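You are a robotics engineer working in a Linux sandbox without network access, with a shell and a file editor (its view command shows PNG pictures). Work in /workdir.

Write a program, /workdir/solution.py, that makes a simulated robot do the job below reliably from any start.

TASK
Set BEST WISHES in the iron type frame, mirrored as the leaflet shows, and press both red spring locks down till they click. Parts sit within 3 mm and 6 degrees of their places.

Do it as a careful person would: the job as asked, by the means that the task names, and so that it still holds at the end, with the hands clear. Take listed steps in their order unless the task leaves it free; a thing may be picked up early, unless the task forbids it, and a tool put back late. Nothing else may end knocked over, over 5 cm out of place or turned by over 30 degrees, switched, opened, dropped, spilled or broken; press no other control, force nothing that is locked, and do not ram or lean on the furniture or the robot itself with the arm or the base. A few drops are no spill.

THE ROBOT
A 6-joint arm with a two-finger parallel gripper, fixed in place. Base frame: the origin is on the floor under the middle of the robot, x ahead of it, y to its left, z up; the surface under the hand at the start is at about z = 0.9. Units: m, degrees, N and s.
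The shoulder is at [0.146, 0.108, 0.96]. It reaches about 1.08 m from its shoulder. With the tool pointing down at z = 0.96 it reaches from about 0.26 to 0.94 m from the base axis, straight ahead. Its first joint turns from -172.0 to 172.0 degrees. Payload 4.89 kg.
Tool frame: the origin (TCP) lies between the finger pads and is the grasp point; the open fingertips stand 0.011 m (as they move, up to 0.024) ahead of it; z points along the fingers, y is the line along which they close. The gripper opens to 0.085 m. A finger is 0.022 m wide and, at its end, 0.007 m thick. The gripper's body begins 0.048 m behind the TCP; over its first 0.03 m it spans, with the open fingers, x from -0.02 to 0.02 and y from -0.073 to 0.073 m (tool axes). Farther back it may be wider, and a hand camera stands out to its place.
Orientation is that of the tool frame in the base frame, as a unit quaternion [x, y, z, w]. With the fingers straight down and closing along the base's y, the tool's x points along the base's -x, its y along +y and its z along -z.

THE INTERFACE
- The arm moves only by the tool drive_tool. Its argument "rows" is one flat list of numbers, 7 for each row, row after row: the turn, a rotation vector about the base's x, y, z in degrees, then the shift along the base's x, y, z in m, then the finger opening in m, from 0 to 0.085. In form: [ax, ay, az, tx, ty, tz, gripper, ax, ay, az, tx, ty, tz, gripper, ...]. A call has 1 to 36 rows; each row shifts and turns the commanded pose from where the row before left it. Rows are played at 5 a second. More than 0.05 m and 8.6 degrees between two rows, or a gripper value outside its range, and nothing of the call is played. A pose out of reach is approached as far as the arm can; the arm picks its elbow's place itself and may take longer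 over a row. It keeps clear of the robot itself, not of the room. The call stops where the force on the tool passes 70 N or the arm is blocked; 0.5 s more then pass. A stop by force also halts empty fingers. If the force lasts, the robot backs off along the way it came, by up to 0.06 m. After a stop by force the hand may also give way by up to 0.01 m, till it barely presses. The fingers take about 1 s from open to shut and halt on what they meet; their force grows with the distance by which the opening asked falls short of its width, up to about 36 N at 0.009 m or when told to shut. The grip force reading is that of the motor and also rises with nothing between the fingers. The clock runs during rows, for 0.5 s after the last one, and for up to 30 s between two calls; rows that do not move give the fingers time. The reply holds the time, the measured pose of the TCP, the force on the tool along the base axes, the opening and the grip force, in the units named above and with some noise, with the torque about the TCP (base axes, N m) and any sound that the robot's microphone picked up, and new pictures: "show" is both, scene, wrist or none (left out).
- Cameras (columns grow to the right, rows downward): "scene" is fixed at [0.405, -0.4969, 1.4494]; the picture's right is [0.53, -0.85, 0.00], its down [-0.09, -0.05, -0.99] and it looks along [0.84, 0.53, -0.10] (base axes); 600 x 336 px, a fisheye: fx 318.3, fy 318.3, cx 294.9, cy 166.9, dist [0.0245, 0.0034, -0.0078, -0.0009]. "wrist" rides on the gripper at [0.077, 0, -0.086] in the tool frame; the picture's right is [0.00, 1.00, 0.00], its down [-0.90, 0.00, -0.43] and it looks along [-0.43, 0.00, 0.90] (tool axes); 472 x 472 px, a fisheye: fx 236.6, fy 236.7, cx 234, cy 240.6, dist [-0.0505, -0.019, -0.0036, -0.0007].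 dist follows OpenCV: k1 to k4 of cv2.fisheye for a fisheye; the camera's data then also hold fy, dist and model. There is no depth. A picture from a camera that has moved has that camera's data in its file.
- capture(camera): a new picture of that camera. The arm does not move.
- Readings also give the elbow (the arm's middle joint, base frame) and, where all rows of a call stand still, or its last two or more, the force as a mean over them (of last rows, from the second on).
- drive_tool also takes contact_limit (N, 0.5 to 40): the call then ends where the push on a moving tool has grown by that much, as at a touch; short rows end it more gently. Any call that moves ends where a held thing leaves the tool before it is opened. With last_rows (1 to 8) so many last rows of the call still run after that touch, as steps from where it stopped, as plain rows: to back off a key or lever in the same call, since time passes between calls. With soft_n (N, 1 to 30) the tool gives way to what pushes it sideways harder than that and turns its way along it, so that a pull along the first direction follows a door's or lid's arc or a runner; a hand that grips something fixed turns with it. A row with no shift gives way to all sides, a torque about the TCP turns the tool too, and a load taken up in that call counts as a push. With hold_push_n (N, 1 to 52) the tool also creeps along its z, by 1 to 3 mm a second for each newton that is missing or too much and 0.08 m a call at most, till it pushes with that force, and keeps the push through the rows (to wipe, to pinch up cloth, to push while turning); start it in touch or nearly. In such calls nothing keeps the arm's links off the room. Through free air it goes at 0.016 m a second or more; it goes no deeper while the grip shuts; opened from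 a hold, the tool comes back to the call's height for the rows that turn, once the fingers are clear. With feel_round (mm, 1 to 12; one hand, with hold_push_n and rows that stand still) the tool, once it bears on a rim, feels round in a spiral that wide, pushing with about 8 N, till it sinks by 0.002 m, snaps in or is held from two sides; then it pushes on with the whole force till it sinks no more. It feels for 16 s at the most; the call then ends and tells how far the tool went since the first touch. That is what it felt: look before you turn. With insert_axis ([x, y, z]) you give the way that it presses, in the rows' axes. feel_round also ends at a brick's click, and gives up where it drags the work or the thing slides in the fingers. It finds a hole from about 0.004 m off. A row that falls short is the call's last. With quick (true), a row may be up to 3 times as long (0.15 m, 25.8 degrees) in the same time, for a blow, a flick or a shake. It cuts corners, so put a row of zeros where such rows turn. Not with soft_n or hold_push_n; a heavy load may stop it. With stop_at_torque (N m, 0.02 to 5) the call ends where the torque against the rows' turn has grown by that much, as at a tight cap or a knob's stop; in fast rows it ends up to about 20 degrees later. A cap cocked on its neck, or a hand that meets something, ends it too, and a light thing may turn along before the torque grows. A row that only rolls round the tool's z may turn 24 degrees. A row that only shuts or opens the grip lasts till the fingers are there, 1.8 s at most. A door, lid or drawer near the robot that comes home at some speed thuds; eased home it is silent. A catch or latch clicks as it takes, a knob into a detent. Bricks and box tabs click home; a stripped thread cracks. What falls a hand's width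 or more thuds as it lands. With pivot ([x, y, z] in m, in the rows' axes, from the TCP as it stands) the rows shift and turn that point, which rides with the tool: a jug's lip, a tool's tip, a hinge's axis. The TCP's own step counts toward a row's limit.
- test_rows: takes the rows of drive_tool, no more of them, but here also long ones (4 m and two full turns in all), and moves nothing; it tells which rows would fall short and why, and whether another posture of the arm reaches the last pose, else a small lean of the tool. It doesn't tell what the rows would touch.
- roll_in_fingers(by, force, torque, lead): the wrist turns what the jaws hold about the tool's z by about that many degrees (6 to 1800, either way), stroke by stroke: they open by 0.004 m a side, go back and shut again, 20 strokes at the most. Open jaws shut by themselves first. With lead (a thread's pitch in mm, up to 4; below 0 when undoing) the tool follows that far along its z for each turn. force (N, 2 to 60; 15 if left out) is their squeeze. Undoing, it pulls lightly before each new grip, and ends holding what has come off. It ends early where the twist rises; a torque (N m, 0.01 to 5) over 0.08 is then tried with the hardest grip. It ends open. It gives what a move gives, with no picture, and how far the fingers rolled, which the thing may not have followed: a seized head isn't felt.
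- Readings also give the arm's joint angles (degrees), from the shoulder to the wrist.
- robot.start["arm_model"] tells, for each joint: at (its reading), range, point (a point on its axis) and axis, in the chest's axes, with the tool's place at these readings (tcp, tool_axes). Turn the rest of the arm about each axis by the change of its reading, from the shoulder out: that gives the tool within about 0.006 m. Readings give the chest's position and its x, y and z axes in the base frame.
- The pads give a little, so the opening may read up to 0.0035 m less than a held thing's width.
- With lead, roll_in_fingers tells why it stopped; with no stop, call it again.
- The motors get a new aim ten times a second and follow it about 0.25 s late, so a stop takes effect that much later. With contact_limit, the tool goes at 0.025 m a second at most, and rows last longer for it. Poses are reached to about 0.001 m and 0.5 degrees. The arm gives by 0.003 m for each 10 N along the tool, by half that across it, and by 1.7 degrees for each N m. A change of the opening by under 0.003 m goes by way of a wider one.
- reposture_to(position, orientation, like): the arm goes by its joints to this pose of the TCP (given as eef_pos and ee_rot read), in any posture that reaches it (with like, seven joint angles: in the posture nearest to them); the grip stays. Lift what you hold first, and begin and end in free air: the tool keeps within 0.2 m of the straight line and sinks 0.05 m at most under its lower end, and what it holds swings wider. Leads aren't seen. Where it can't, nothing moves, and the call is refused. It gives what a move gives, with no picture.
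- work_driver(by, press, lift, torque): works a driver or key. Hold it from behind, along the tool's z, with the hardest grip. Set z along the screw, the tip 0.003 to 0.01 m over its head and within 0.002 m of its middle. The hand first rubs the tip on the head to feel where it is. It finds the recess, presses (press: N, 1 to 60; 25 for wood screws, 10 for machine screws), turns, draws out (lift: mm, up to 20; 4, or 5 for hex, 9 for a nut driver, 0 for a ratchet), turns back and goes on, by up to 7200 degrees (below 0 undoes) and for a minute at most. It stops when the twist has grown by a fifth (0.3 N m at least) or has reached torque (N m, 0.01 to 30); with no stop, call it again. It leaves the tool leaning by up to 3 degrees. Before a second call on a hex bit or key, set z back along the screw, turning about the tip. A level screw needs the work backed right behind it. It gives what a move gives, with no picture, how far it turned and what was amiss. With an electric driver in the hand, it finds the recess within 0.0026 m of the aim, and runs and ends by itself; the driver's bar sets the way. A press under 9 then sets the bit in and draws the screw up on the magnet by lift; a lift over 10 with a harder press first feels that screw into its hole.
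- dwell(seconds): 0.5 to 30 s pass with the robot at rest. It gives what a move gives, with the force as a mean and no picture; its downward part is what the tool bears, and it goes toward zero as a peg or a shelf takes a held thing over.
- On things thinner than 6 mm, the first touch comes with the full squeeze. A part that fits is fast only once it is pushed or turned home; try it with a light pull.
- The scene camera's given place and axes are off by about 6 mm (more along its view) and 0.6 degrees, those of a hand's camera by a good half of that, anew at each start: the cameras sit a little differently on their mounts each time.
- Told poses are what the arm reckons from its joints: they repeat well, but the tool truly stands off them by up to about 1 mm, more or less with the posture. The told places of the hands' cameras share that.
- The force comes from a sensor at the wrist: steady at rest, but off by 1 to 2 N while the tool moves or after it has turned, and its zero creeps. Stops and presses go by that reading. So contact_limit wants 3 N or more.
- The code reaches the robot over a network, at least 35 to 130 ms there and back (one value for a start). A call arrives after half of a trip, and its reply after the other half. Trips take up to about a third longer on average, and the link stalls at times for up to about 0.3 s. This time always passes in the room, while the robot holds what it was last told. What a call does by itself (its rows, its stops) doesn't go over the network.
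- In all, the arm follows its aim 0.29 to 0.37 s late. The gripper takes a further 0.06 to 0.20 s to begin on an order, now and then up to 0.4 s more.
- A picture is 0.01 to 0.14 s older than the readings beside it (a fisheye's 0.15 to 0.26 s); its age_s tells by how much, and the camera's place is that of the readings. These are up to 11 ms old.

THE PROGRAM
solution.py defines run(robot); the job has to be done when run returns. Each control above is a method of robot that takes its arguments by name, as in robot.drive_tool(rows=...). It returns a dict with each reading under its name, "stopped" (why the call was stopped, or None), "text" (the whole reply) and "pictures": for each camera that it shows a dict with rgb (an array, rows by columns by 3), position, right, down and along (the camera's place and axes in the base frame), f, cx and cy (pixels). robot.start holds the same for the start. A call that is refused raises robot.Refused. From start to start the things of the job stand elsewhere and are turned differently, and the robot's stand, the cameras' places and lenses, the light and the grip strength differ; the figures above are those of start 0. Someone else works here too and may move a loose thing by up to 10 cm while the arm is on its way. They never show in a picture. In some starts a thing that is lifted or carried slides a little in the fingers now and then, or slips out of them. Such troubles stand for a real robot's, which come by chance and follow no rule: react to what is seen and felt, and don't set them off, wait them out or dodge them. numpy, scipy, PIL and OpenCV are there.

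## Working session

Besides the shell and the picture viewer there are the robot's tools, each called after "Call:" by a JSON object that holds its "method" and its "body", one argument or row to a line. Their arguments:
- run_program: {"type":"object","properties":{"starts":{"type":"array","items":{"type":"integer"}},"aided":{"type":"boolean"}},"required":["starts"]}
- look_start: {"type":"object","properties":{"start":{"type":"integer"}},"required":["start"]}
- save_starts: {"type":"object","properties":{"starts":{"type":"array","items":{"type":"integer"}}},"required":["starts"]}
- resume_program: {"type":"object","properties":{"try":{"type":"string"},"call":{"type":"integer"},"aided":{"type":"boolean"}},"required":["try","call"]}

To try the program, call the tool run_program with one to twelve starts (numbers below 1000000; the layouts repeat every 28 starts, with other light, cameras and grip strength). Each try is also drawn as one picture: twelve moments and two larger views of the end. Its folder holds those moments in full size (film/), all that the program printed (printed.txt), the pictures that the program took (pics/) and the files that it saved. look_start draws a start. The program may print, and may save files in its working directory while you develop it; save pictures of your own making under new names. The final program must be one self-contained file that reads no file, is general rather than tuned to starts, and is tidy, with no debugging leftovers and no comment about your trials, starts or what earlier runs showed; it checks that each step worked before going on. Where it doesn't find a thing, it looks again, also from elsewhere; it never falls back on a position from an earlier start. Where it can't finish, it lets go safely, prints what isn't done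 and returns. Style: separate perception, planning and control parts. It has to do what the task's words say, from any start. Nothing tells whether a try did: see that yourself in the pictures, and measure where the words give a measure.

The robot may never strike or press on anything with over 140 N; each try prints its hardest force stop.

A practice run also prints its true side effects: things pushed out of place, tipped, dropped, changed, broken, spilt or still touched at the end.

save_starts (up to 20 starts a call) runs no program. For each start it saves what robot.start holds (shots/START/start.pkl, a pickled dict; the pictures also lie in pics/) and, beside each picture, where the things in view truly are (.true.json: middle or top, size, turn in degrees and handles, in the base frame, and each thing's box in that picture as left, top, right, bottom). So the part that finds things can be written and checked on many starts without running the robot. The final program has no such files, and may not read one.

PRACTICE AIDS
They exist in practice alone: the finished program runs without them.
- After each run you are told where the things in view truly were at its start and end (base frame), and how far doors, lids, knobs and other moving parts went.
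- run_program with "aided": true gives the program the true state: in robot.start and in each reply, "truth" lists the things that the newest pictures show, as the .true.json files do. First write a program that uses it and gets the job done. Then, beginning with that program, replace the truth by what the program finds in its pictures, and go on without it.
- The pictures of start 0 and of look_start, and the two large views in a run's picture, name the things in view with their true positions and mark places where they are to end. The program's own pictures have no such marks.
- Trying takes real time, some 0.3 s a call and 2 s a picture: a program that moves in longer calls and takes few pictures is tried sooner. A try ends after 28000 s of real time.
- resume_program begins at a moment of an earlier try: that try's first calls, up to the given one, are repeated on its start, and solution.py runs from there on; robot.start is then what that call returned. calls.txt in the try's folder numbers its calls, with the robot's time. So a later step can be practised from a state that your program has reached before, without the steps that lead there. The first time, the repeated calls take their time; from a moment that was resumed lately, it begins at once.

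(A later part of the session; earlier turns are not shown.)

View /workdir/v/w0.png

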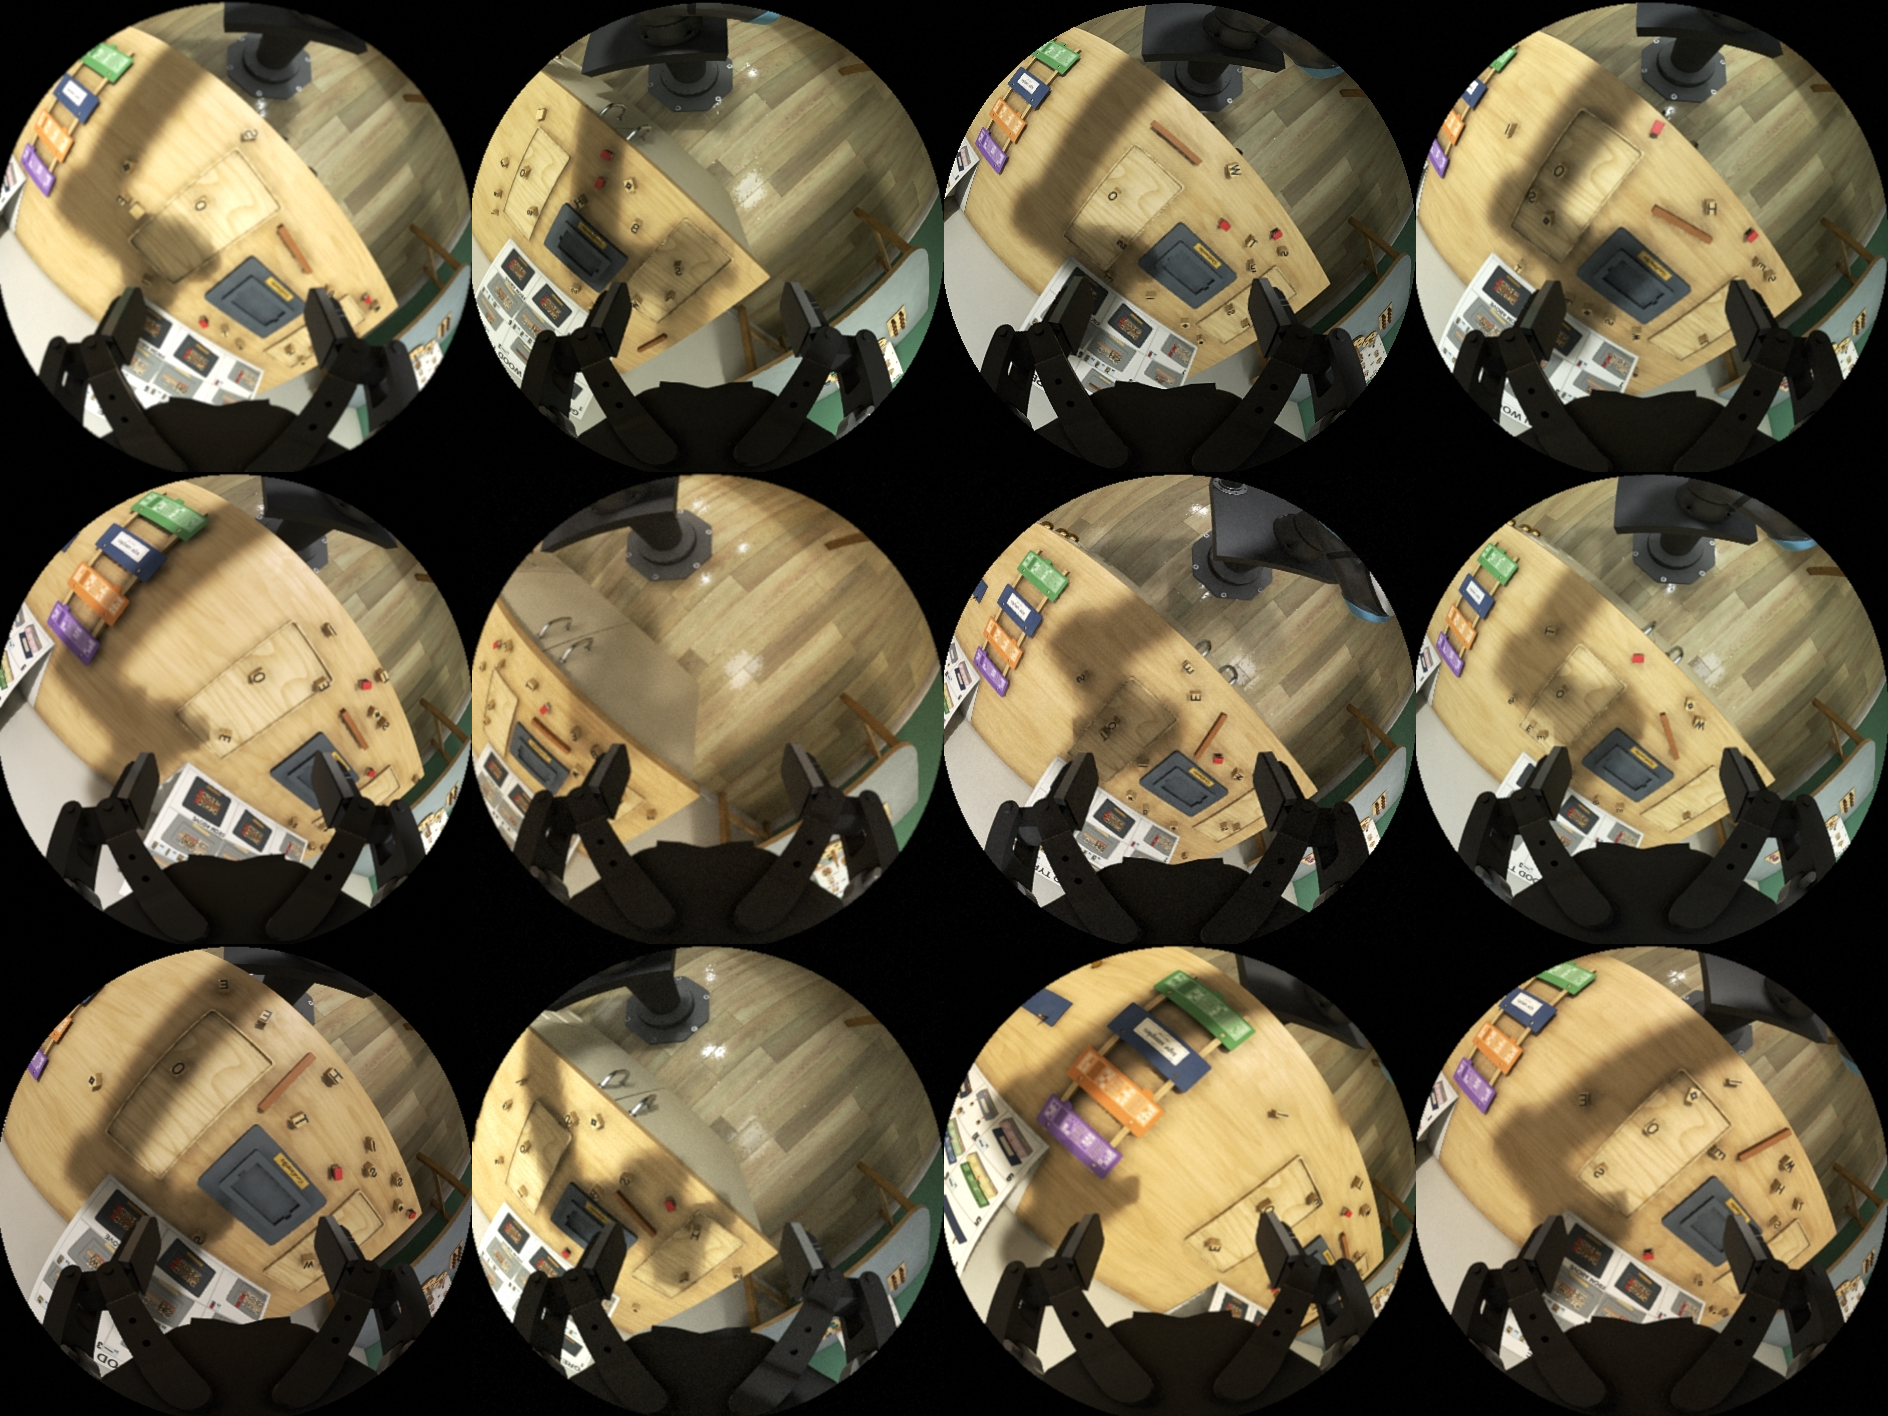

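View /workdir/v/s0.png

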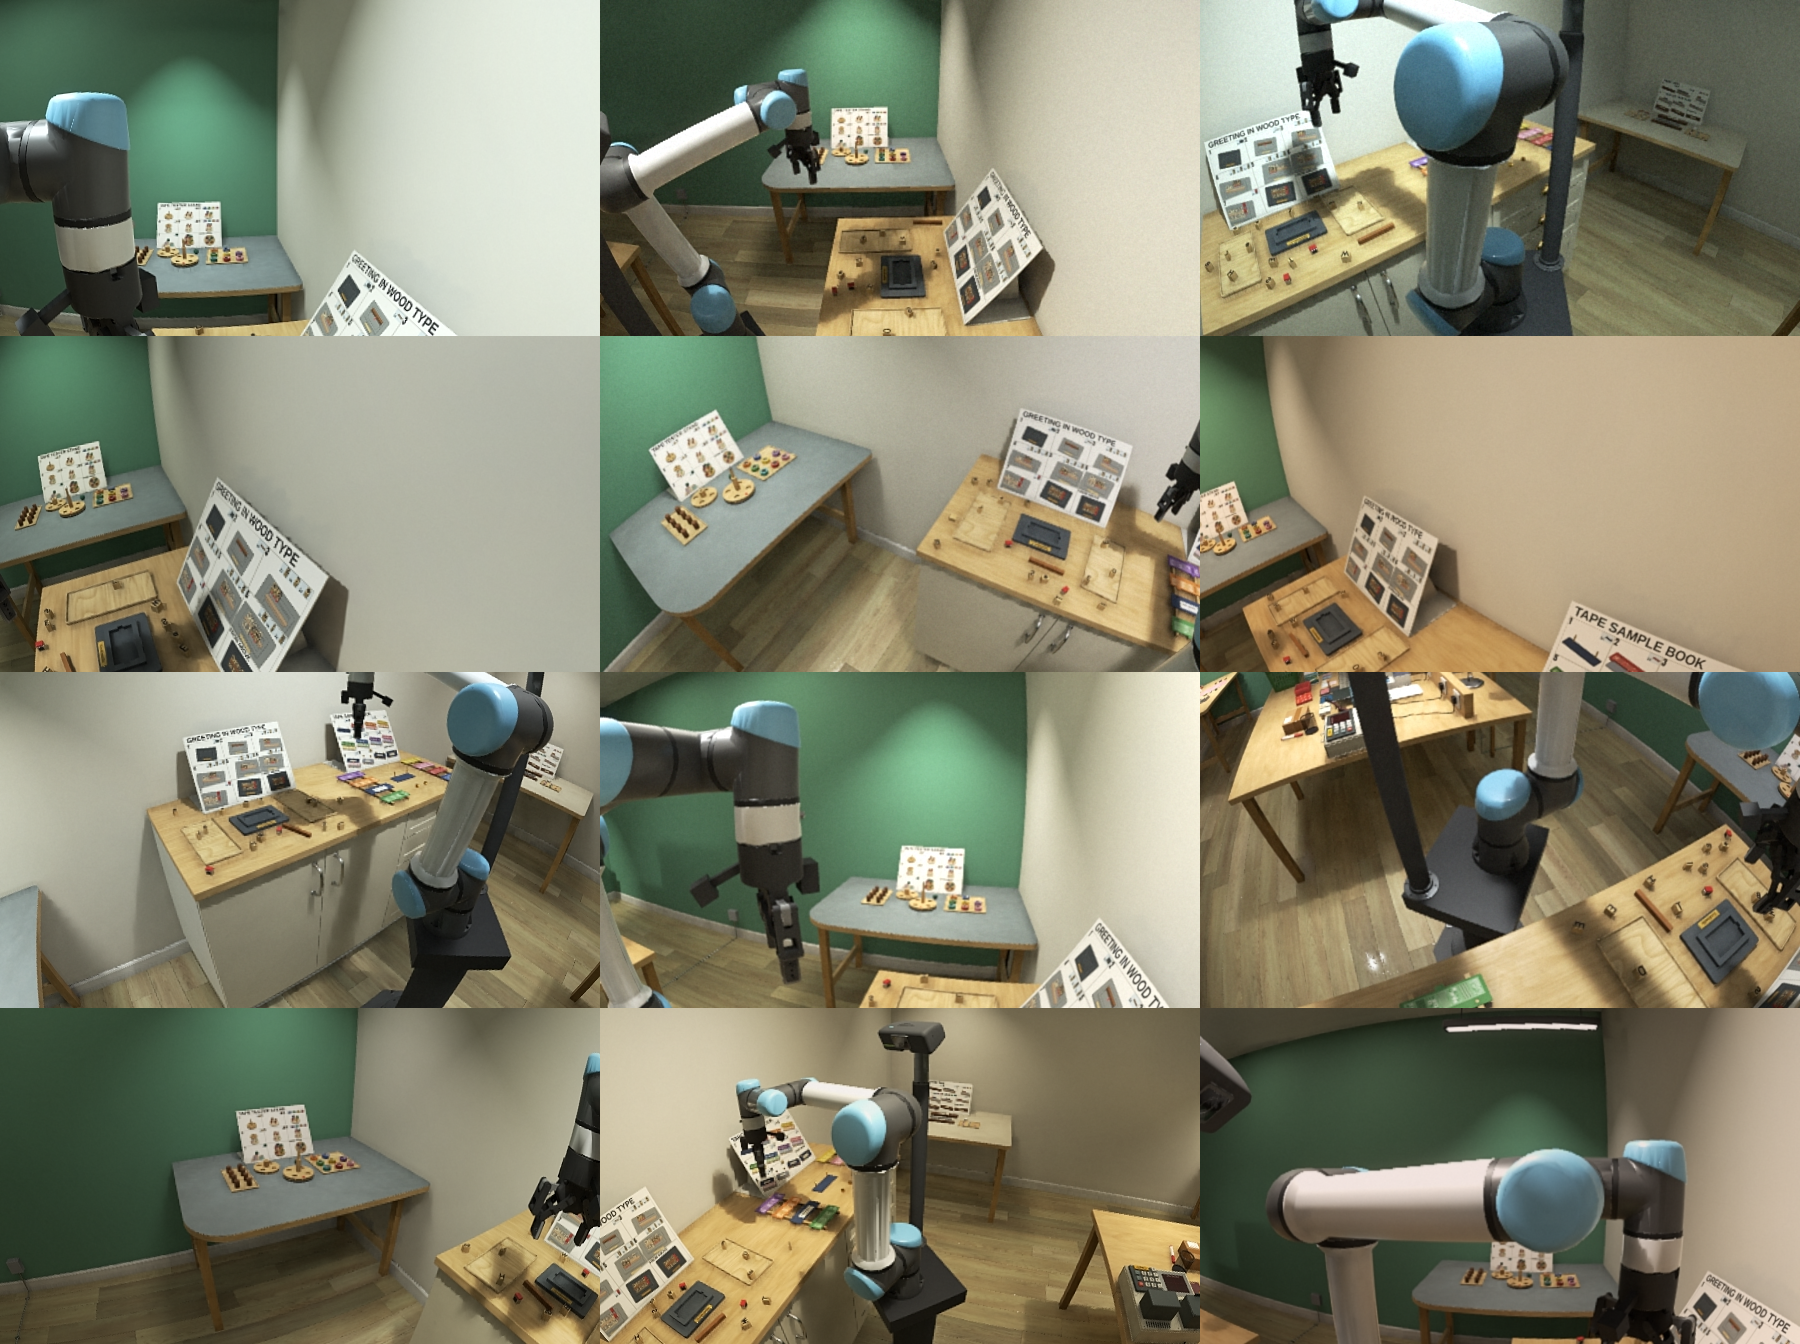

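```bash
cd /workdir; cat > tools/truths.py <<'E'
import json,sys
for i in range(20):
    T={}
    for c in ['wrist','scene']:
        for t in json.load(open(f'shots/{i}/pics/000_{c}.true.json'))['things']:
            T[(t['name'],tuple(t['centre']))]=t
    if i<3:
        for k in sorted(T):
            t=T[k]; print(i,{a:b for a,b in t.items() if a!='box'})
    else:
        print(i,len(T),[ (t['name'],t['centre'],t['size'],t['yaw'],t['tilt']) for t in T.values() if t['tilt']!=0 or not ('block' in t['name'] or 'lock' in t['name'] or 'bar' in t['name'])])
E
python3 tools/truths.py
```

```text
0 {'name': 'diamond block', 'centre': [0.482, -0.361, 0.912], 'size': [0.015, 0.021, 0.023], 'yaw': 60.0, 'tilt': 0, 'foot_top_z': [0.9, 0.923]}
0 {'name': 'diamond block', 'centre': [0.963, -0.014, 0.916], 'size': [0.015, 0.021, 0.023], 'yaw': 128.0, 'tilt': 0, 'foot_top_z': [0.904, 0.927]}
0 {'name': 'letter b block', 'centre': [0.728, -0.002, 0.912], 'size': [0.015, 0.021, 0.023], 'yaw': 77.0, 'tilt': 0, 'foot_top_z': [0.9, 0.923]}
0 {'name': 'letter e block', 'centre': [0.536, -0.377, 0.912], 'size': [0.013, 0.021, 0.023], 'yaw': 140.0, 'tilt': 0, 'foot_top_z': [0.9, 0.923]}
0 {'name': 'letter e block', 'centre': [0.559, -0.357, 0.906], 'size': [0.013, 0.021, 0.023], 'yaw': -140.0, 'tilt': 90, 'foot_top_z': [0.9, 0.913]}
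0 {'name': 'letter h block', 'centre': [0.906, -0.059, 0.916], 'size': [0.016, 0.021, 0.023], 'yaw': -129.0, 'tilt': 0, 'foot_top_z': [0.904, 0.927]}
0 {'name': 'letter i block', 'centre': [0.697, -0.361, 0.912], 'size': [0.008, 0.021, 0.023], 'yaw': -32.0, 'tilt': 0, 'foot_top_z': [0.9, 0.923]}
0 {'name': 'letter o block', 'centre': [0.549, -0.244, 0.916], 'size': [0.016, 0.021, 0.023], 'yaw': -148.0, 'tilt': 0, 'foot_top_z': [0.904, 0.927]}
0 {'name': 'letter s block', 'centre': [0.441, -0.169, 0.912], 'size': [0.014, 0.021, 0.023], 'yaw': -171.0, 'tilt': 0, 'foot_top_z': [0.9, 0.923]}
0 {'name': 'letter s block', 'centre': [0.877, -0.18, 0.912], 'size': [0.014, 0.021, 0.023], 'yaw': 128.0, 'tilt': 0, 'foot_top_z': [0.9, 0.923]}
0 {'name': 'letter s block', 'centre': [0.901, 0.131, 0.912], 'size': [0.014, 0.021, 0.023], 'yaw': -94.0, 'tilt': 0, 'foot_top_z': [0.9, 0.923]}
0 {'name': 'letter t block', 'centre': [0.829, -0.213, 0.912], 'size': [0.014, 0.021, 0.023], 'yaw': 101.0, 'tilt': 0, 'foot_top_z': [0.9, 0.923]}
0 {'name': 'letter w block', 'centre': [0.79, 0.147, 0.912], 'size': [0.022, 0.021, 0.023], 'yaw': -140.0, 'tilt': 0, 'foot_top_z': [0.9, 0.923]}
0 {'name': 'spacing bar', 'centre': [0.636, -0.085, 0.907], 'size': [0.112, 0.012, 0.015], 'yaw': -144.0, 'tilt': 0, 'foot_top_z': [0.9, 0.915]}
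0 {'name': 'spring lock', 'centre': [0.76, 0.107, 0.91], 'size': [0.014, 0.021, 0.021], 'yaw': -55.0, 'tilt': 0, 'foot_top_z': [0.9, 0.921]}
0 {'name': 'spring lock', 'centre': [0.804, -0.258, 0.91], 'size': [0.014, 0.021, 0.021], 'yaw': 115.0, 'tilt': 0, 'foot_top_z': [0.9, 0.921]}
1 {'name': 'diamond block', 'centre': [0.444, -0.048, 0.912], 'size': [0.015, 0.021, 0.023], 'yaw': 102.0, 'tilt': 0, 'foot_top_z': [0.9, 0.923]}
1 {'name': 'diamond block', 'centre': [0.734, -0.197, 0.912], 'size': [0.015, 0.021, 0.023], 'yaw': -46.0, 'tilt': 0, 'foot_top_z': [0.9, 0.923]}
1 {'name': 'letter b block', 'centre': [0.521, -0.044, 0.912], 'size': [0.015, 0.021, 0.023], 'yaw': 59.0, 'tilt': 0, 'foot_top_z': [0.9, 0.923]}
1 {'name': 'letter e block', 'centre': [0.345, -0.392, 0.912], 'size': [0.013, 0.021, 0.023], 'yaw': -64.0, 'tilt': 0, 'foot_top_z': [0.9, 0.923]}
1 {'name': 'letter e block', 'centre': [0.417, -0.443, 0.912], 'size': [0.013, 0.021, 0.023], 'yaw': 155.0, 'tilt': 0, 'foot_top_z': [0.9, 0.923]}
1 {'name': 'letter h block', 'centre': [0.467, -0.154, 0.912], 'size': [0.016, 0.021, 0.023], 'yaw': 117.0, 'tilt': 0, 'foot_top_z': [0.9, 0.923]}
1 {'name': 'letter i block', 'centre': [0.465, -0.48, 0.912], 'size': [0.008, 0.021, 0.023], 'yaw': 166.0, 'tilt': 0, 'foot_top_z': [0.9, 0.923]}
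1 {'name': 'letter s block', 'centre': [0.477, -0.297, 0.916], 'size': [0.014, 0.021, 0.023], 'yaw': 169.0, 'tilt': 0, 'foot_top_z': [0.904, 0.927]}
1 {'name': 'letter s block', 'centre': [0.608, 0.03, 0.916], 'size': [0.014, 0.021, 0.023], 'yaw': -79.0, 'tilt': 0, 'foot_top_z': [0.904, 0.927]}
1 {'name': 'letter s block', 'centre': [0.676, -0.226, 0.912], 'size': [0.014, 0.021, 0.023], 'yaw': -10.0, 'tilt': 0, 'foot_top_z': [0.9, 0.923]}
1 {'name': 'letter t block', 'centre': [0.267, -0.252, 0.907], 'size': [0.014, 0.021, 0.023], 'yaw': -14.0, 'tilt': 90, 'foot_top_z': [0.9, 0.914]}
1 {'name': 'letter w block', 'centre': [0.699, -0.072, 0.916], 'size': [0.022, 0.021, 0.023], 'yaw': 131.0, 'tilt': 0, 'foot_top_z': [0.904, 0.927]}
1 {'name': 'spacing bar', 'centre': [0.853, -0.061, 0.907], 'size': [0.112, 0.012, 0.015], 'yaw': -49.0, 'tilt': 0, 'foot_top_z': [0.9, 0.915]}
1 {'name': 'spring lock', 'centre': [0.387, -0.088, 0.91], 'size': [0.014, 0.021, 0.021], 'yaw': -32.0, 'tilt': 0, 'foot_top_z': [0.9, 0.921]}
1 {'name': 'spring lock', 'centre': [0.436, -0.106, 0.91], 'size': [0.014, 0.021, 0.021], 'yaw': -124.0, 'tilt': 0, 'foot_top_z': [0.9, 0.921]}
1 {'name': 'type tray', 'centre': [0.641, 0.007, 0.905], 'size': [0.125, 0.25, 0.011], 'yaw': -133.0, 'tilt': 0, 'foot_top_z': [0.9, 0.911]}
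2 {'name': 'diamond block', 'centre': [0.8, -0.114, 0.912], 'size': [0.015, 0.021, 0.023], 'yaw': 4.0, 'tilt': 0, 'foot_top_z': [0.9, 0.923]}
2 {'name': 'diamond block', 'centre': [0.869, -0.071, 0.912], 'size': [0.015, 0.021, 0.023], 'yaw': 122.0, 'tilt': 0, 'foot_top_z': [0.9, 0.923]}
2 {'name': 'letter b block', 'centre': [0.851, 0.095, 0.912], 'size': [0.015, 0.021, 0.023], 'yaw': 178.0, 'tilt': 0, 'foot_top_z': [0.9, 0.923]}
2 {'name': 'letter e block', 'centre': [0.636, 0.027, 0.912], 'size': [0.013, 0.021, 0.023], 'yaw': -70.0, 'tilt': 0, 'foot_top_z': [0.9, 0.923]}
2 {'name': 'letter e block', 'centre': [0.661, -0.281, 0.912], 'size': [0.013, 0.021, 0.023], 'yaw': 129.0, 'tilt': 0, 'foot_top_z': [0.9, 0.923]}
2 {'name': 'letter h block', 'centre': [0.733, 0.104, 0.916], 'size': [0.016, 0.021, 0.023], 'yaw': -179.0, 'tilt': 0, 'foot_top_z': [0.904, 0.927]}
2 {'name': 'letter i block', 'centre': [0.713, -0.193, 0.912], 'size': [0.008, 0.021, 0.023], 'yaw': 8.0, 'tilt': 0, 'foot_top_z': [0.9, 0.923]}
2 {'name': 'letter o block', 'centre': [0.48, -0.25, 0.916], 'size': [0.016, 0.021, 0.023], 'yaw': -140.0, 'tilt': 0, 'foot_top_z': [0.904, 0.927]}
2 {'name': 'letter s block', 'centre': [0.578, -0.242, 0.916], 'size': [0.014, 0.021, 0.023], 'yaw': -42.0, 'tilt': 0, 'foot_top_z': [0.904, 0.927]}
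2 {'name': 'letter s block', 'centre': [0.602, 0.094, 0.912], 'size': [0.014, 0.021, 0.023], 'yaw': 3.0, 'tilt': 0, 'foot_top_z': [0.9, 0.923]}
2 {'name': 'letter s block', 'centre': [0.756, -0.007, 0.916], 'size': [0.014, 0.021, 0.023], 'yaw': -141.0, 'tilt': 0, 'foot_top_z': [0.904, 0.927]}
2 {'name': 'letter t block', 'centre': [0.578, 0.016, 0.912], 'size': [0.014, 0.021, 0.023], 'yaw': 57.0, 'tilt': 0, 'foot_top_z': [0.9, 0.923]}
2 {'name': 'letter w block', 'centre': [0.435, -0.032, 0.912], 'size': [0.022, 0.021, 0.023], 'yaw': 19.0, 'tilt': 0, 'foot_top_z': [0.9, 0.923]}
2 {'name': 'spacing bar', 'centre': [0.388, -0.135, 0.907], 'size': [0.112, 0.012, 0.015], 'yaw': 48.0, 'tilt': 0, 'foot_top_z': [0.9, 0.915]}
2 {'name': 'spring lock', 'centre': [0.542, -0.044, 0.91], 'size': [0.014, 0.021, 0.021], 'yaw': 142.0, 'tilt': 0, 'foot_top_z': [0.9, 0.921]}
2 {'name': 'spring lock', 'centre': [0.56, 0.07, 0.91], 'size': [0.014, 0.021, 0.021], 'yaw': -147.0, 'tilt': 0, 'foot_top_z': [0.9, 0.921]}
3 16 []
4 16 [('type tray', [0.543, -0.253, 0.905], [0.125, 0.25, 0.011], -141.0, 0)]
5 14 []
6 16 []
7 16 []
8 16 []
9 16 [('type tray', [0.8, 0.155, 0.905], [0.125, 0.25, 0.011], -132.0, 0)]
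10 16 [('orange swatch card', [0.342, -0.441, 0.915], [0.15, 0.059, 0.003], -135.0, 0)]
11 16 []
12 15 []
13 16 [('green swatch card', [0.218, -0.528, 0.915], [0.15, 0.059, 0.003], -135.0, 0)]
14 16 [('iron type frame', [0.788, -0.18, 0.911], [0.18, 0.13, 0.023], -135.0, 0), ('type tray', [0.631, -0.315, 0.905], [0.125, 0.25, 0.011], -132.0, 0)]
15 16 []
16 16 [('iron type frame', [0.682, -0.286, 0.911], [0.18, 0.13, 0.023], -135.0, 0)]
17 16 []
18 16 [('iron type frame', [0.612, -0.145, 0.911], [0.18, 0.13, 0.023], -135.0, 0)]
19 16 [('iron type frame', [0.647, -0.251, 0.911], [0.18, 0.13, 0.023], -135.0, 0)]
```

```bash
cd /workdir; cat > tools/base.py <<'E'
import numpy as np, cv2, pickle
from scipy.spatial.transform import Rotation as Rot
def tool_R(yaw, lean=0.0):
    """yaw: heading the camera looks toward (deg); lean: tool z tipped toward that heading"""
    return (Rot.from_euler('z',yaw,degrees=True)*Rot.from_euler('y',180-lean,degrees=True)).as_matrix()
class Arm:
    def __init__(s,robot):
        s.r=robot; s.last=robot.start
        s.p=np.array(robot.start['eef_pos']); s.R=Rot.from_quat(robot.start['ee_rot']).as_matrix(); s.g=0.085
    def go(s,p,R=None,g=None,show=None,step=0.04,hold=0,**kw):
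        R=s.R if R is None else R; g=s.g if g is None else g
        d=np.array(p)-s.p; rv=Rot.from_matrix(R@s.R.T).as_rotvec(degrees=True)
        n=max(1,int(np.ceil(max(np.linalg.norm(d)/step,np.linalg.norm(rv)/8))))
        rows=[[*(rv/n),*(d/n),g]]*n+[[0,0,0,0,0,0,g]]*hold
        while rows:
            a=dict(kw)
            if len(rows)<=36 and show: a['show']=show
            s.last=s.r.drive_tool(rows=[float(x) for r in rows[:36] for x in r],**a); rows=rows[36:]
        s.p=np.array(p,float); s.R=R; s.g=g
        if s.last['stopped']:
            s.p=np.array(s.last['eef_pos']); s.R=Rot.from_quat(s.last['ee_rot']).as_matrix()
        print(np.round(p,4),s.last['text'].replace('\n',' | '))
        return s.last
    def cam_at(s,c,R,**kw):
        return s.go(np.array(c)-R@np.array([0.077,0,-0.086]),R,**kw)
E
cat > tools/fish.py <<'E'
import numpy as np, cv2, json
def load(path):
    d=json.load(open(path.replace('.png','.json'))); d['rgb']=cv2.imread(path)[...,::-1].copy(); return d
def axes(p): return np.array([p['right'],p['down'],p['along']],float)
def project(p,X):
    c=(np.asarray(X,float)-np.array(p['position']))@axes(p).T
    r=np.hypot(c[...,0],c[...,1]); t=np.arctan2(r,c[...,2]); k=p['dist']; t2=t*t
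    td=t*(1+t2*(k[0]+t2*(k[1]+t2*(k[2]+t2*k[3]))))/np.maximum(r,1e-12)
    return np.stack([p['cx']+p['f']*td*c[...,0],p['cy']+p['fy']*td*c[...,1]],-1)
def rays(p,uv):
    uv=np.asarray(uv,float); x=(uv[...,0]-p['cx'])/p['f']; y=(uv[...,1]-p['cy'])/p['fy']; td=np.hypot(x,y); t=td.copy(); k=p['dist']
    for _ in range(20):
        t2=t*t; t=td/(1+t2*(k[0]+t2*(k[1]+t2*(k[2]+t2*k[3]))))
    s=np.sin(t)/np.maximum(td,1e-12)
    return np.stack([x*s,y*s,np.cos(t)],-1)@axes(p)
def onplane(p,uv,z):
    d=rays(p,uv); o=np.array(p['position']); return o+d*((z-o[2])/d[...,2])[...,None]
def ortho(p,c,yaw,w,h,res,z=None,interp=cv2.INTER_CUBIC):
    a=np.radians(yaw); ex=np.array([np.cos(a),np.sin(a),0]); ey=np.array([np.sin(a),-np.cos(a),0])
    u=(np.arange(int(w/res))-(int(w/res)-1)/2)*res; v=(np.arange(int(h/res))-(int(h/res)-1)/2)*res
    X=np.array(c)+u[None,:,None]*ex+v[:,None,None]*ey
    m=project(p,X).astype(np.float32)
    return cv2.remap(p['rgb'],m[...,0],m[...,1],interp)
E
python3 - <<'E'
import sys; sys.path.insert(0,'tools')
from fish import *
p=load('shots/0/pics/000_wrist.png')
print(onplane(p,np.array([[140,298],[263,370],[252,295],[399,307],[128,26]]),0.9))
cv2.imwrite('v/a.png',ortho(p,[0.7,-0.15,0.9],-135,1.1,0.8,0.001)[...,::-1])
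E
```

```text
[[ 0.7614266  -0.40516018  0.9       ]
 [ 1.02882911 -0.11884051  0.9       ]
 [ 0.74329511 -0.16523764  0.9       ]
 [ 0.82671093  0.25684416  0.9       ]
 [ 0.17146595 -0.40304534  0.9       ]]
```

View /workdir/v/a.png

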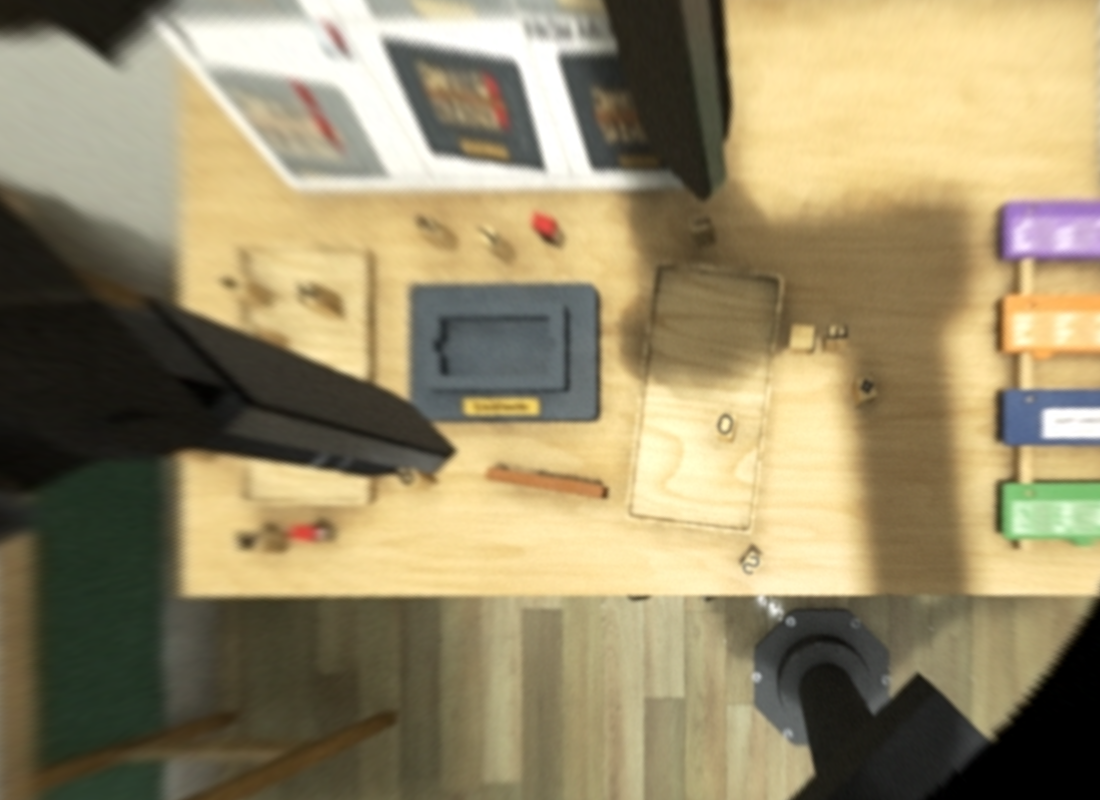

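```bash
cd /workdir; cat tools/base.py > solution.py; cat >> solution.py <<'E'
def run(robot):
    a=Arm(robot)
    C=np.array([0.612,-0.145,0.9]); ex=np.array([-1,-1,0])/2**.5; ey=np.array([1,-1,0])/2**.5; ez=np.array([0,0,1.])
    P=lambda x,y,z: C+x*ex+y*ey+z*ez
    R=tool_R(-45,35)
    a.cam_at(P(0,-0.08,0.38),R,show='both')
    a.cam_at(P(0,-0.05,0.30),R,show='wrist')
    for z,y in [(0.36,0.10),(0.26,0.05),(0.17,0.01)]:
        for x in (-0.13,0,0.13):
            a.cam_at(P(x,y,z),R,show='wrist')
        a.cam_at(P(0,y,z),R)
    a.cam_at(P(0,-0.05,0.25),tool_R(-45,0),show='wrist')
    a.cam_at(P(0,-0.03,0.15),tool_R(-45,0),show='wrist')
    a.cam_at(P(0,0.0,0.15),tool_R(-45,0),show='wrist')
    a.cam_at(P(-0.04,0.0,0.14),tool_R(-45,0),show='wrist')
    a.cam_at(P(0.04,0.0,0.14),tool_R(-45,0),show='wrist')
    a.go(a.p+[0,0,0.15])
E
```

```text
(no output)
```

Call:
{"method": "run_program", "body": {
  "starts": [18],
  "aided": true
}}

```text
start 18: the program ran to its end; ended at 30 s after 20 calls; force stops 0; side effects: none; picture: runs/003_start18/film.png
truly, at the start (base frame, m): spacing bar middle [0.464, -0.102, 0.907], turned -22.0 degrees; diamond block middle [0.839, -0.04, 0.916], turned 60.0 degrees; letter t block middle [0.644, -0.275, 0.912], turned -162.0 degrees; letter s block middle [0.866, 0.011, 0.912], turned 5.0 degrees; letter e block middle [0.314, -0.326, 0.912], turned 53.0 degrees; letter b block middle [0.745, -0.177, 0.912], turned 3.0 degrees; diamond block middle [0.669, -0.226, 0.912], turned -11.0 degrees; letter s block middle [0.55, -0.019, 0.912], turned -3.0 degrees; letter e block middle [0.541, -0.234, 0.912], turned -164.0 degrees; letter h block middle [0.73, 0.138, 0.912], turned 139.0 degrees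; letter s block middle [0.521, -0.081, 0.912], turned -67.0 degrees; letter i block middle [0.347, -0.289, 0.912], turned -46.0 degrees; letter w block middle [0.791, -0.059, 0.916], turned 102.0 degrees; spring lock middle [0.528, 0.017, 0.91], turned -145.0 degrees; spring lock middle [0.697, -0.199, 0.91], turned -140.0 degrees; iron type frame middle [0.612, -0.145, 0.911], turned -135.0 degrees
truly, at the end (base frame, m): spacing bar middle [0.464, -0.102, 0.907], turned -22.0 degrees; diamond block middle [0.839, -0.04, 0.916], turned 60.0 degrees; letter t block middle [0.644, -0.275, 0.912], turned -162.0 degrees; letter s block middle [0.866, 0.011, 0.912], turned 5.0 degrees; letter e block middle [0.314, -0.326, 0.912], turned 53.0 degrees; letter b block middle [0.745, -0.177, 0.912], turned 3.0 degrees; diamond block middle [0.669, -0.226, 0.912], turned -11.0 degrees; letter s block middle [0.55, -0.019, 0.912], turned -3.0 degrees; letter e block middle [0.541, -0.234, 0.912], turned -164.0 degrees; letter h block middle [0.73, 0.138, 0.912], turned 139.0 degrees; letter s block middle [0.521, -0.081, 0.912], turned -67.0 degrees; letter i block middle [0.347, -0.289, 0.912], turned -46.0 degrees; letter w block middle [0.791, -0.059, 0.916], turned 102.0 degrees; spring lock middle [0.528, 0.017, 0.91], turned -145.0 degrees; spring lock middle [0.697, -0.199, 0.91], turned -140.0 degrees; iron type frame middle [0.612, -0.145, 0.911], turned -135.0 degrees
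.0001, -0.0, 0.96] | chest axes: [[1.0, 0.0, 0.0], [0.0, 1.0, 0.0], [0.0, 0.0, 1.0]]
[ 0.6452 -0.1782  0.964 ] time: 25.1 | eef_pos: [0.6446, -0.1789, 0.964] | ee_rot: [0.382, 0.924, 0.0, -0.001] | contact_force: [-0.4, -1.2, -3.5] | ft_torque: [0.23, -0.1, 0.05] | grip_width: 0.0852 | finger_force: 0.1 | joint angles: [-29.7, 18.9, 0.0, 94.6, 113.3, 90.0, 15.2] | elbow: [0.1829, -0.062, 1.3621] | joints allow a turn about the tool's z of: [160.0, -190.0] | chest position: [0.0001, -0.0, 0.96] | chest axes: [[1.0, 0.0, 0.0], [0.0, 1.0, 0.0], [0.0, 0.0, 1.0]]
[ 0.6664 -0.1994  0.964 ] time: 26.0 | eef_pos: [0.6658, -0.2003, 0.9641] | ee_rot: [0.382, 0.924, 0.0, -0.001] | contact_force: [-1.0, -1.2, -3.3] | ft_torque: [0.26, -0.19, 0.07] | grip_width: 0.0852 | finger_force: 0.0 | joint angles: [-30.4, 22.3, 0.0, 89.8, 111.9, 90.0, 14.5] | elbow: [0.202, -0.0751, 1.3531] | joints allow a turn about the tool's z of: [160.0, -190.0] | chest position: [0.0001, -0.0, 0.96] | chest axes: [[1.0, 0.0, 0.0], [0.0, 1.0, 0.0], [0.0, 0.0, 1.0]]
[ 0.6947 -0.1712  0.954 ] time: 27.1 | eef_pos: [0.6945, -0.1719, 0.9538] | ee_rot: [0.382, 0.924, -0.001, 0.0] | contact_force: [-0.5, -1.5, -3.1] | ft_torque: [0.32, -0.12, 0.1] | grip_width: 0.0852 | finger_force: 0.1 | joint angles: [-26.9, 25.2, 0.0, 87.1, 112.2, 90.1, 18.0] | elbow: [0.2249, -0.076, 1.344] | joints allow a turn about the tool's z of: [150.0, -190.0] | chest position: [0.0001, -0.0, 0.96] | chest axes: [[1.0, 0.0, 0.0], [0.0, 1.0, 0.0], [0.0, 0.0, 1.0]]
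[ 0.6382 -0.2277  0.954 ] time: 28.1 | eef_pos: [0.6376, -0.2286, 0.9544] | ee_rot: [0.382, 0.924, 0.001, 0.002] | contact_force: [-0.2, -1.0, -3.1] | ft_torque: [0.23, -0.08, 0.05] | grip_width: 0.0852 | finger_force: 0.0 | joint angles: [-34.1, 20.5, 0.0, 93.9, 114.5, 89.8, 10.8] | elbow: [0.1869, -0.078, 1.3582] | joints allow a turn about the tool's z of: [160.0, -180.0] | chest position: [0.0001, -0.0001, 0.96] | chest axes: [[1.0, 0.0, 0.0], [0.0, 1.0, 0.0001], [0.0, -0.0001, 1.0]]
[ 0.6382 -0.2277  1.104 ] time: 29.6 | eef_pos: [0.6378, -0.2281, 1.1045] | ee_rot: [0.382, 0.924, 0.0, 0.001] | contact_force: [-0.8, -1.6, -4.1] | ft_torque: [0.31, -0.17, 0.07] | grip_width: 0.0852 | finger_force: 0.0 | joint angles: [-34.0, 15.6, 0.0, 77.7, 93.4, 90.0, 10.9] | elbow: [0.1591, -0.0581, 1.369] | joints allow a turn about the tool's z of: [160.0, -180.0] | chest position: [0.0001, -0.0, 0.96] | chest axes: [[1.0, 0.0, 0.0], [0.0, 1.0, 0.0], [0.0, 0.0, 1.0]]
```

```bash
cd /workdir; ls -R runs/003_start18 | head -80; cat runs/003_start18/calls.txt | cut -c1-200| head
```

```text
runs/003_start18:
calls.txt
film
film.png
pics
printed.txt
solution.py

runs/003_start18/film:
00_0s.png
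01_2s.png
02_2s.png
03_8s.png
04_8s.png
05_15s.png
06_15s.png
07_21s.png
08_21s.png
09_26s.png
10_26s.png
11_30s.png

runs/003_start18/pics:
000_scene.json
000_scene.png
000_wrist.json
000_wrist.png
001_scene.json
001_scene.png
001_wrist.json
001_wrist.png
002_wrist.json
002_wrist.png
003_wrist.json
003_wrist.png
004_wrist.json
004_wrist.png
005_wrist.json
005_wrist.png
008_wrist.json
008_wrist.png
009_wrist.json
009_wrist.png
010_wrist.json
010_wrist.png
013_wrist.json
013_wrist.png
014_wrist.json
014_wrist.png
015_wrist.json
015_wrist.png
018_wrist.json
018_wrist.png
019_wrist.json
019_wrist.png
020_wrist.json
020_wrist.png
022_wrist.json
022_wrist.png
023_wrist.json
023_wrist.png
1 2.3 s drive_tool
2 3.6 s drive_tool
3 5.4 s drive_tool
4 6.9 s drive_tool
5 8.3 s drive_tool
6 9.9 s drive_tool
7 11.6 s drive_tool
8 13.1 s drive_tool
9 14.5 s drive_tool
10 16.0 s drive_tool
```

View /workdir/runs/003_start18/film.png

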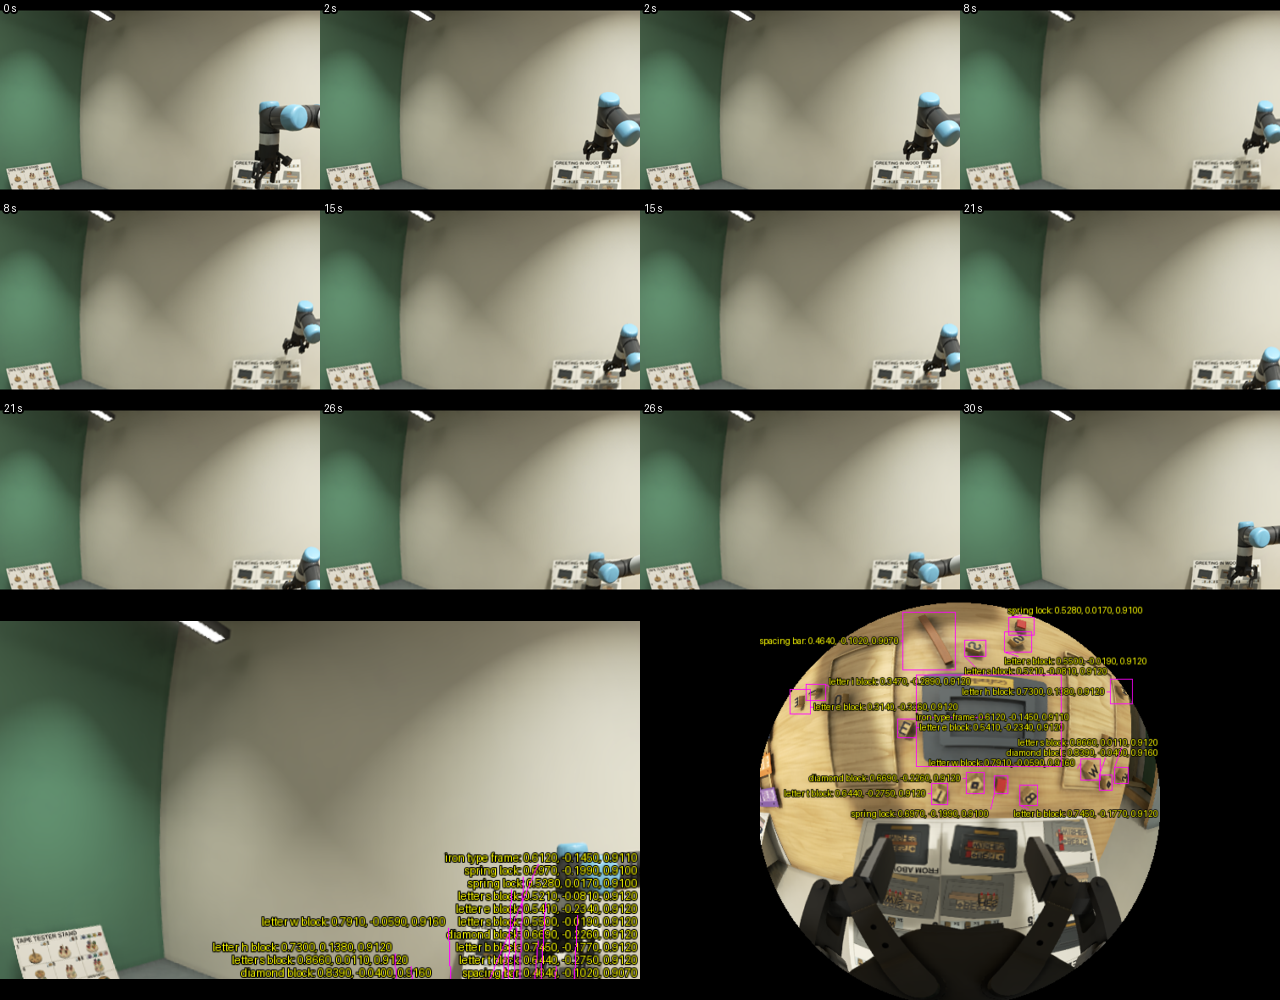

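```bash
cd /workdir; python3 - <<'E'
import sys; sys.path.insert(0,'tools')
from fish import *
import glob
fs=sorted(glob.glob('runs/003_start18/pics/*wrist.png'))[1:13]
ims=[cv2.imread(f)[::-1,::-1] for f in fs]
cv2.imwrite('v/a.png',np.vstack([np.hstack(ims[r*4:r*4+4]) for r in range(3)]))
print(fs)
E
```

```text
['runs/003_start18/pics/001_wrist.png', 'runs/003_start18/pics/002_wrist.png', 'runs/003_start18/pics/003_wrist.png', 'runs/003_start18/pics/004_wrist.png', 'runs/003_start18/pics/005_wrist.png', 'runs/003_start18/pics/008_wrist.png', 'runs/003_start18/pics/009_wrist.png', 'runs/003_start18/pics/010_wrist.png', 'runs/003_start18/pics/013_wrist.png', 'runs/003_start18/pics/014_wrist.png', 'runs/003_start18/pics/015_wrist.png', 'runs/003_start18/pics/018_wrist.png']
```

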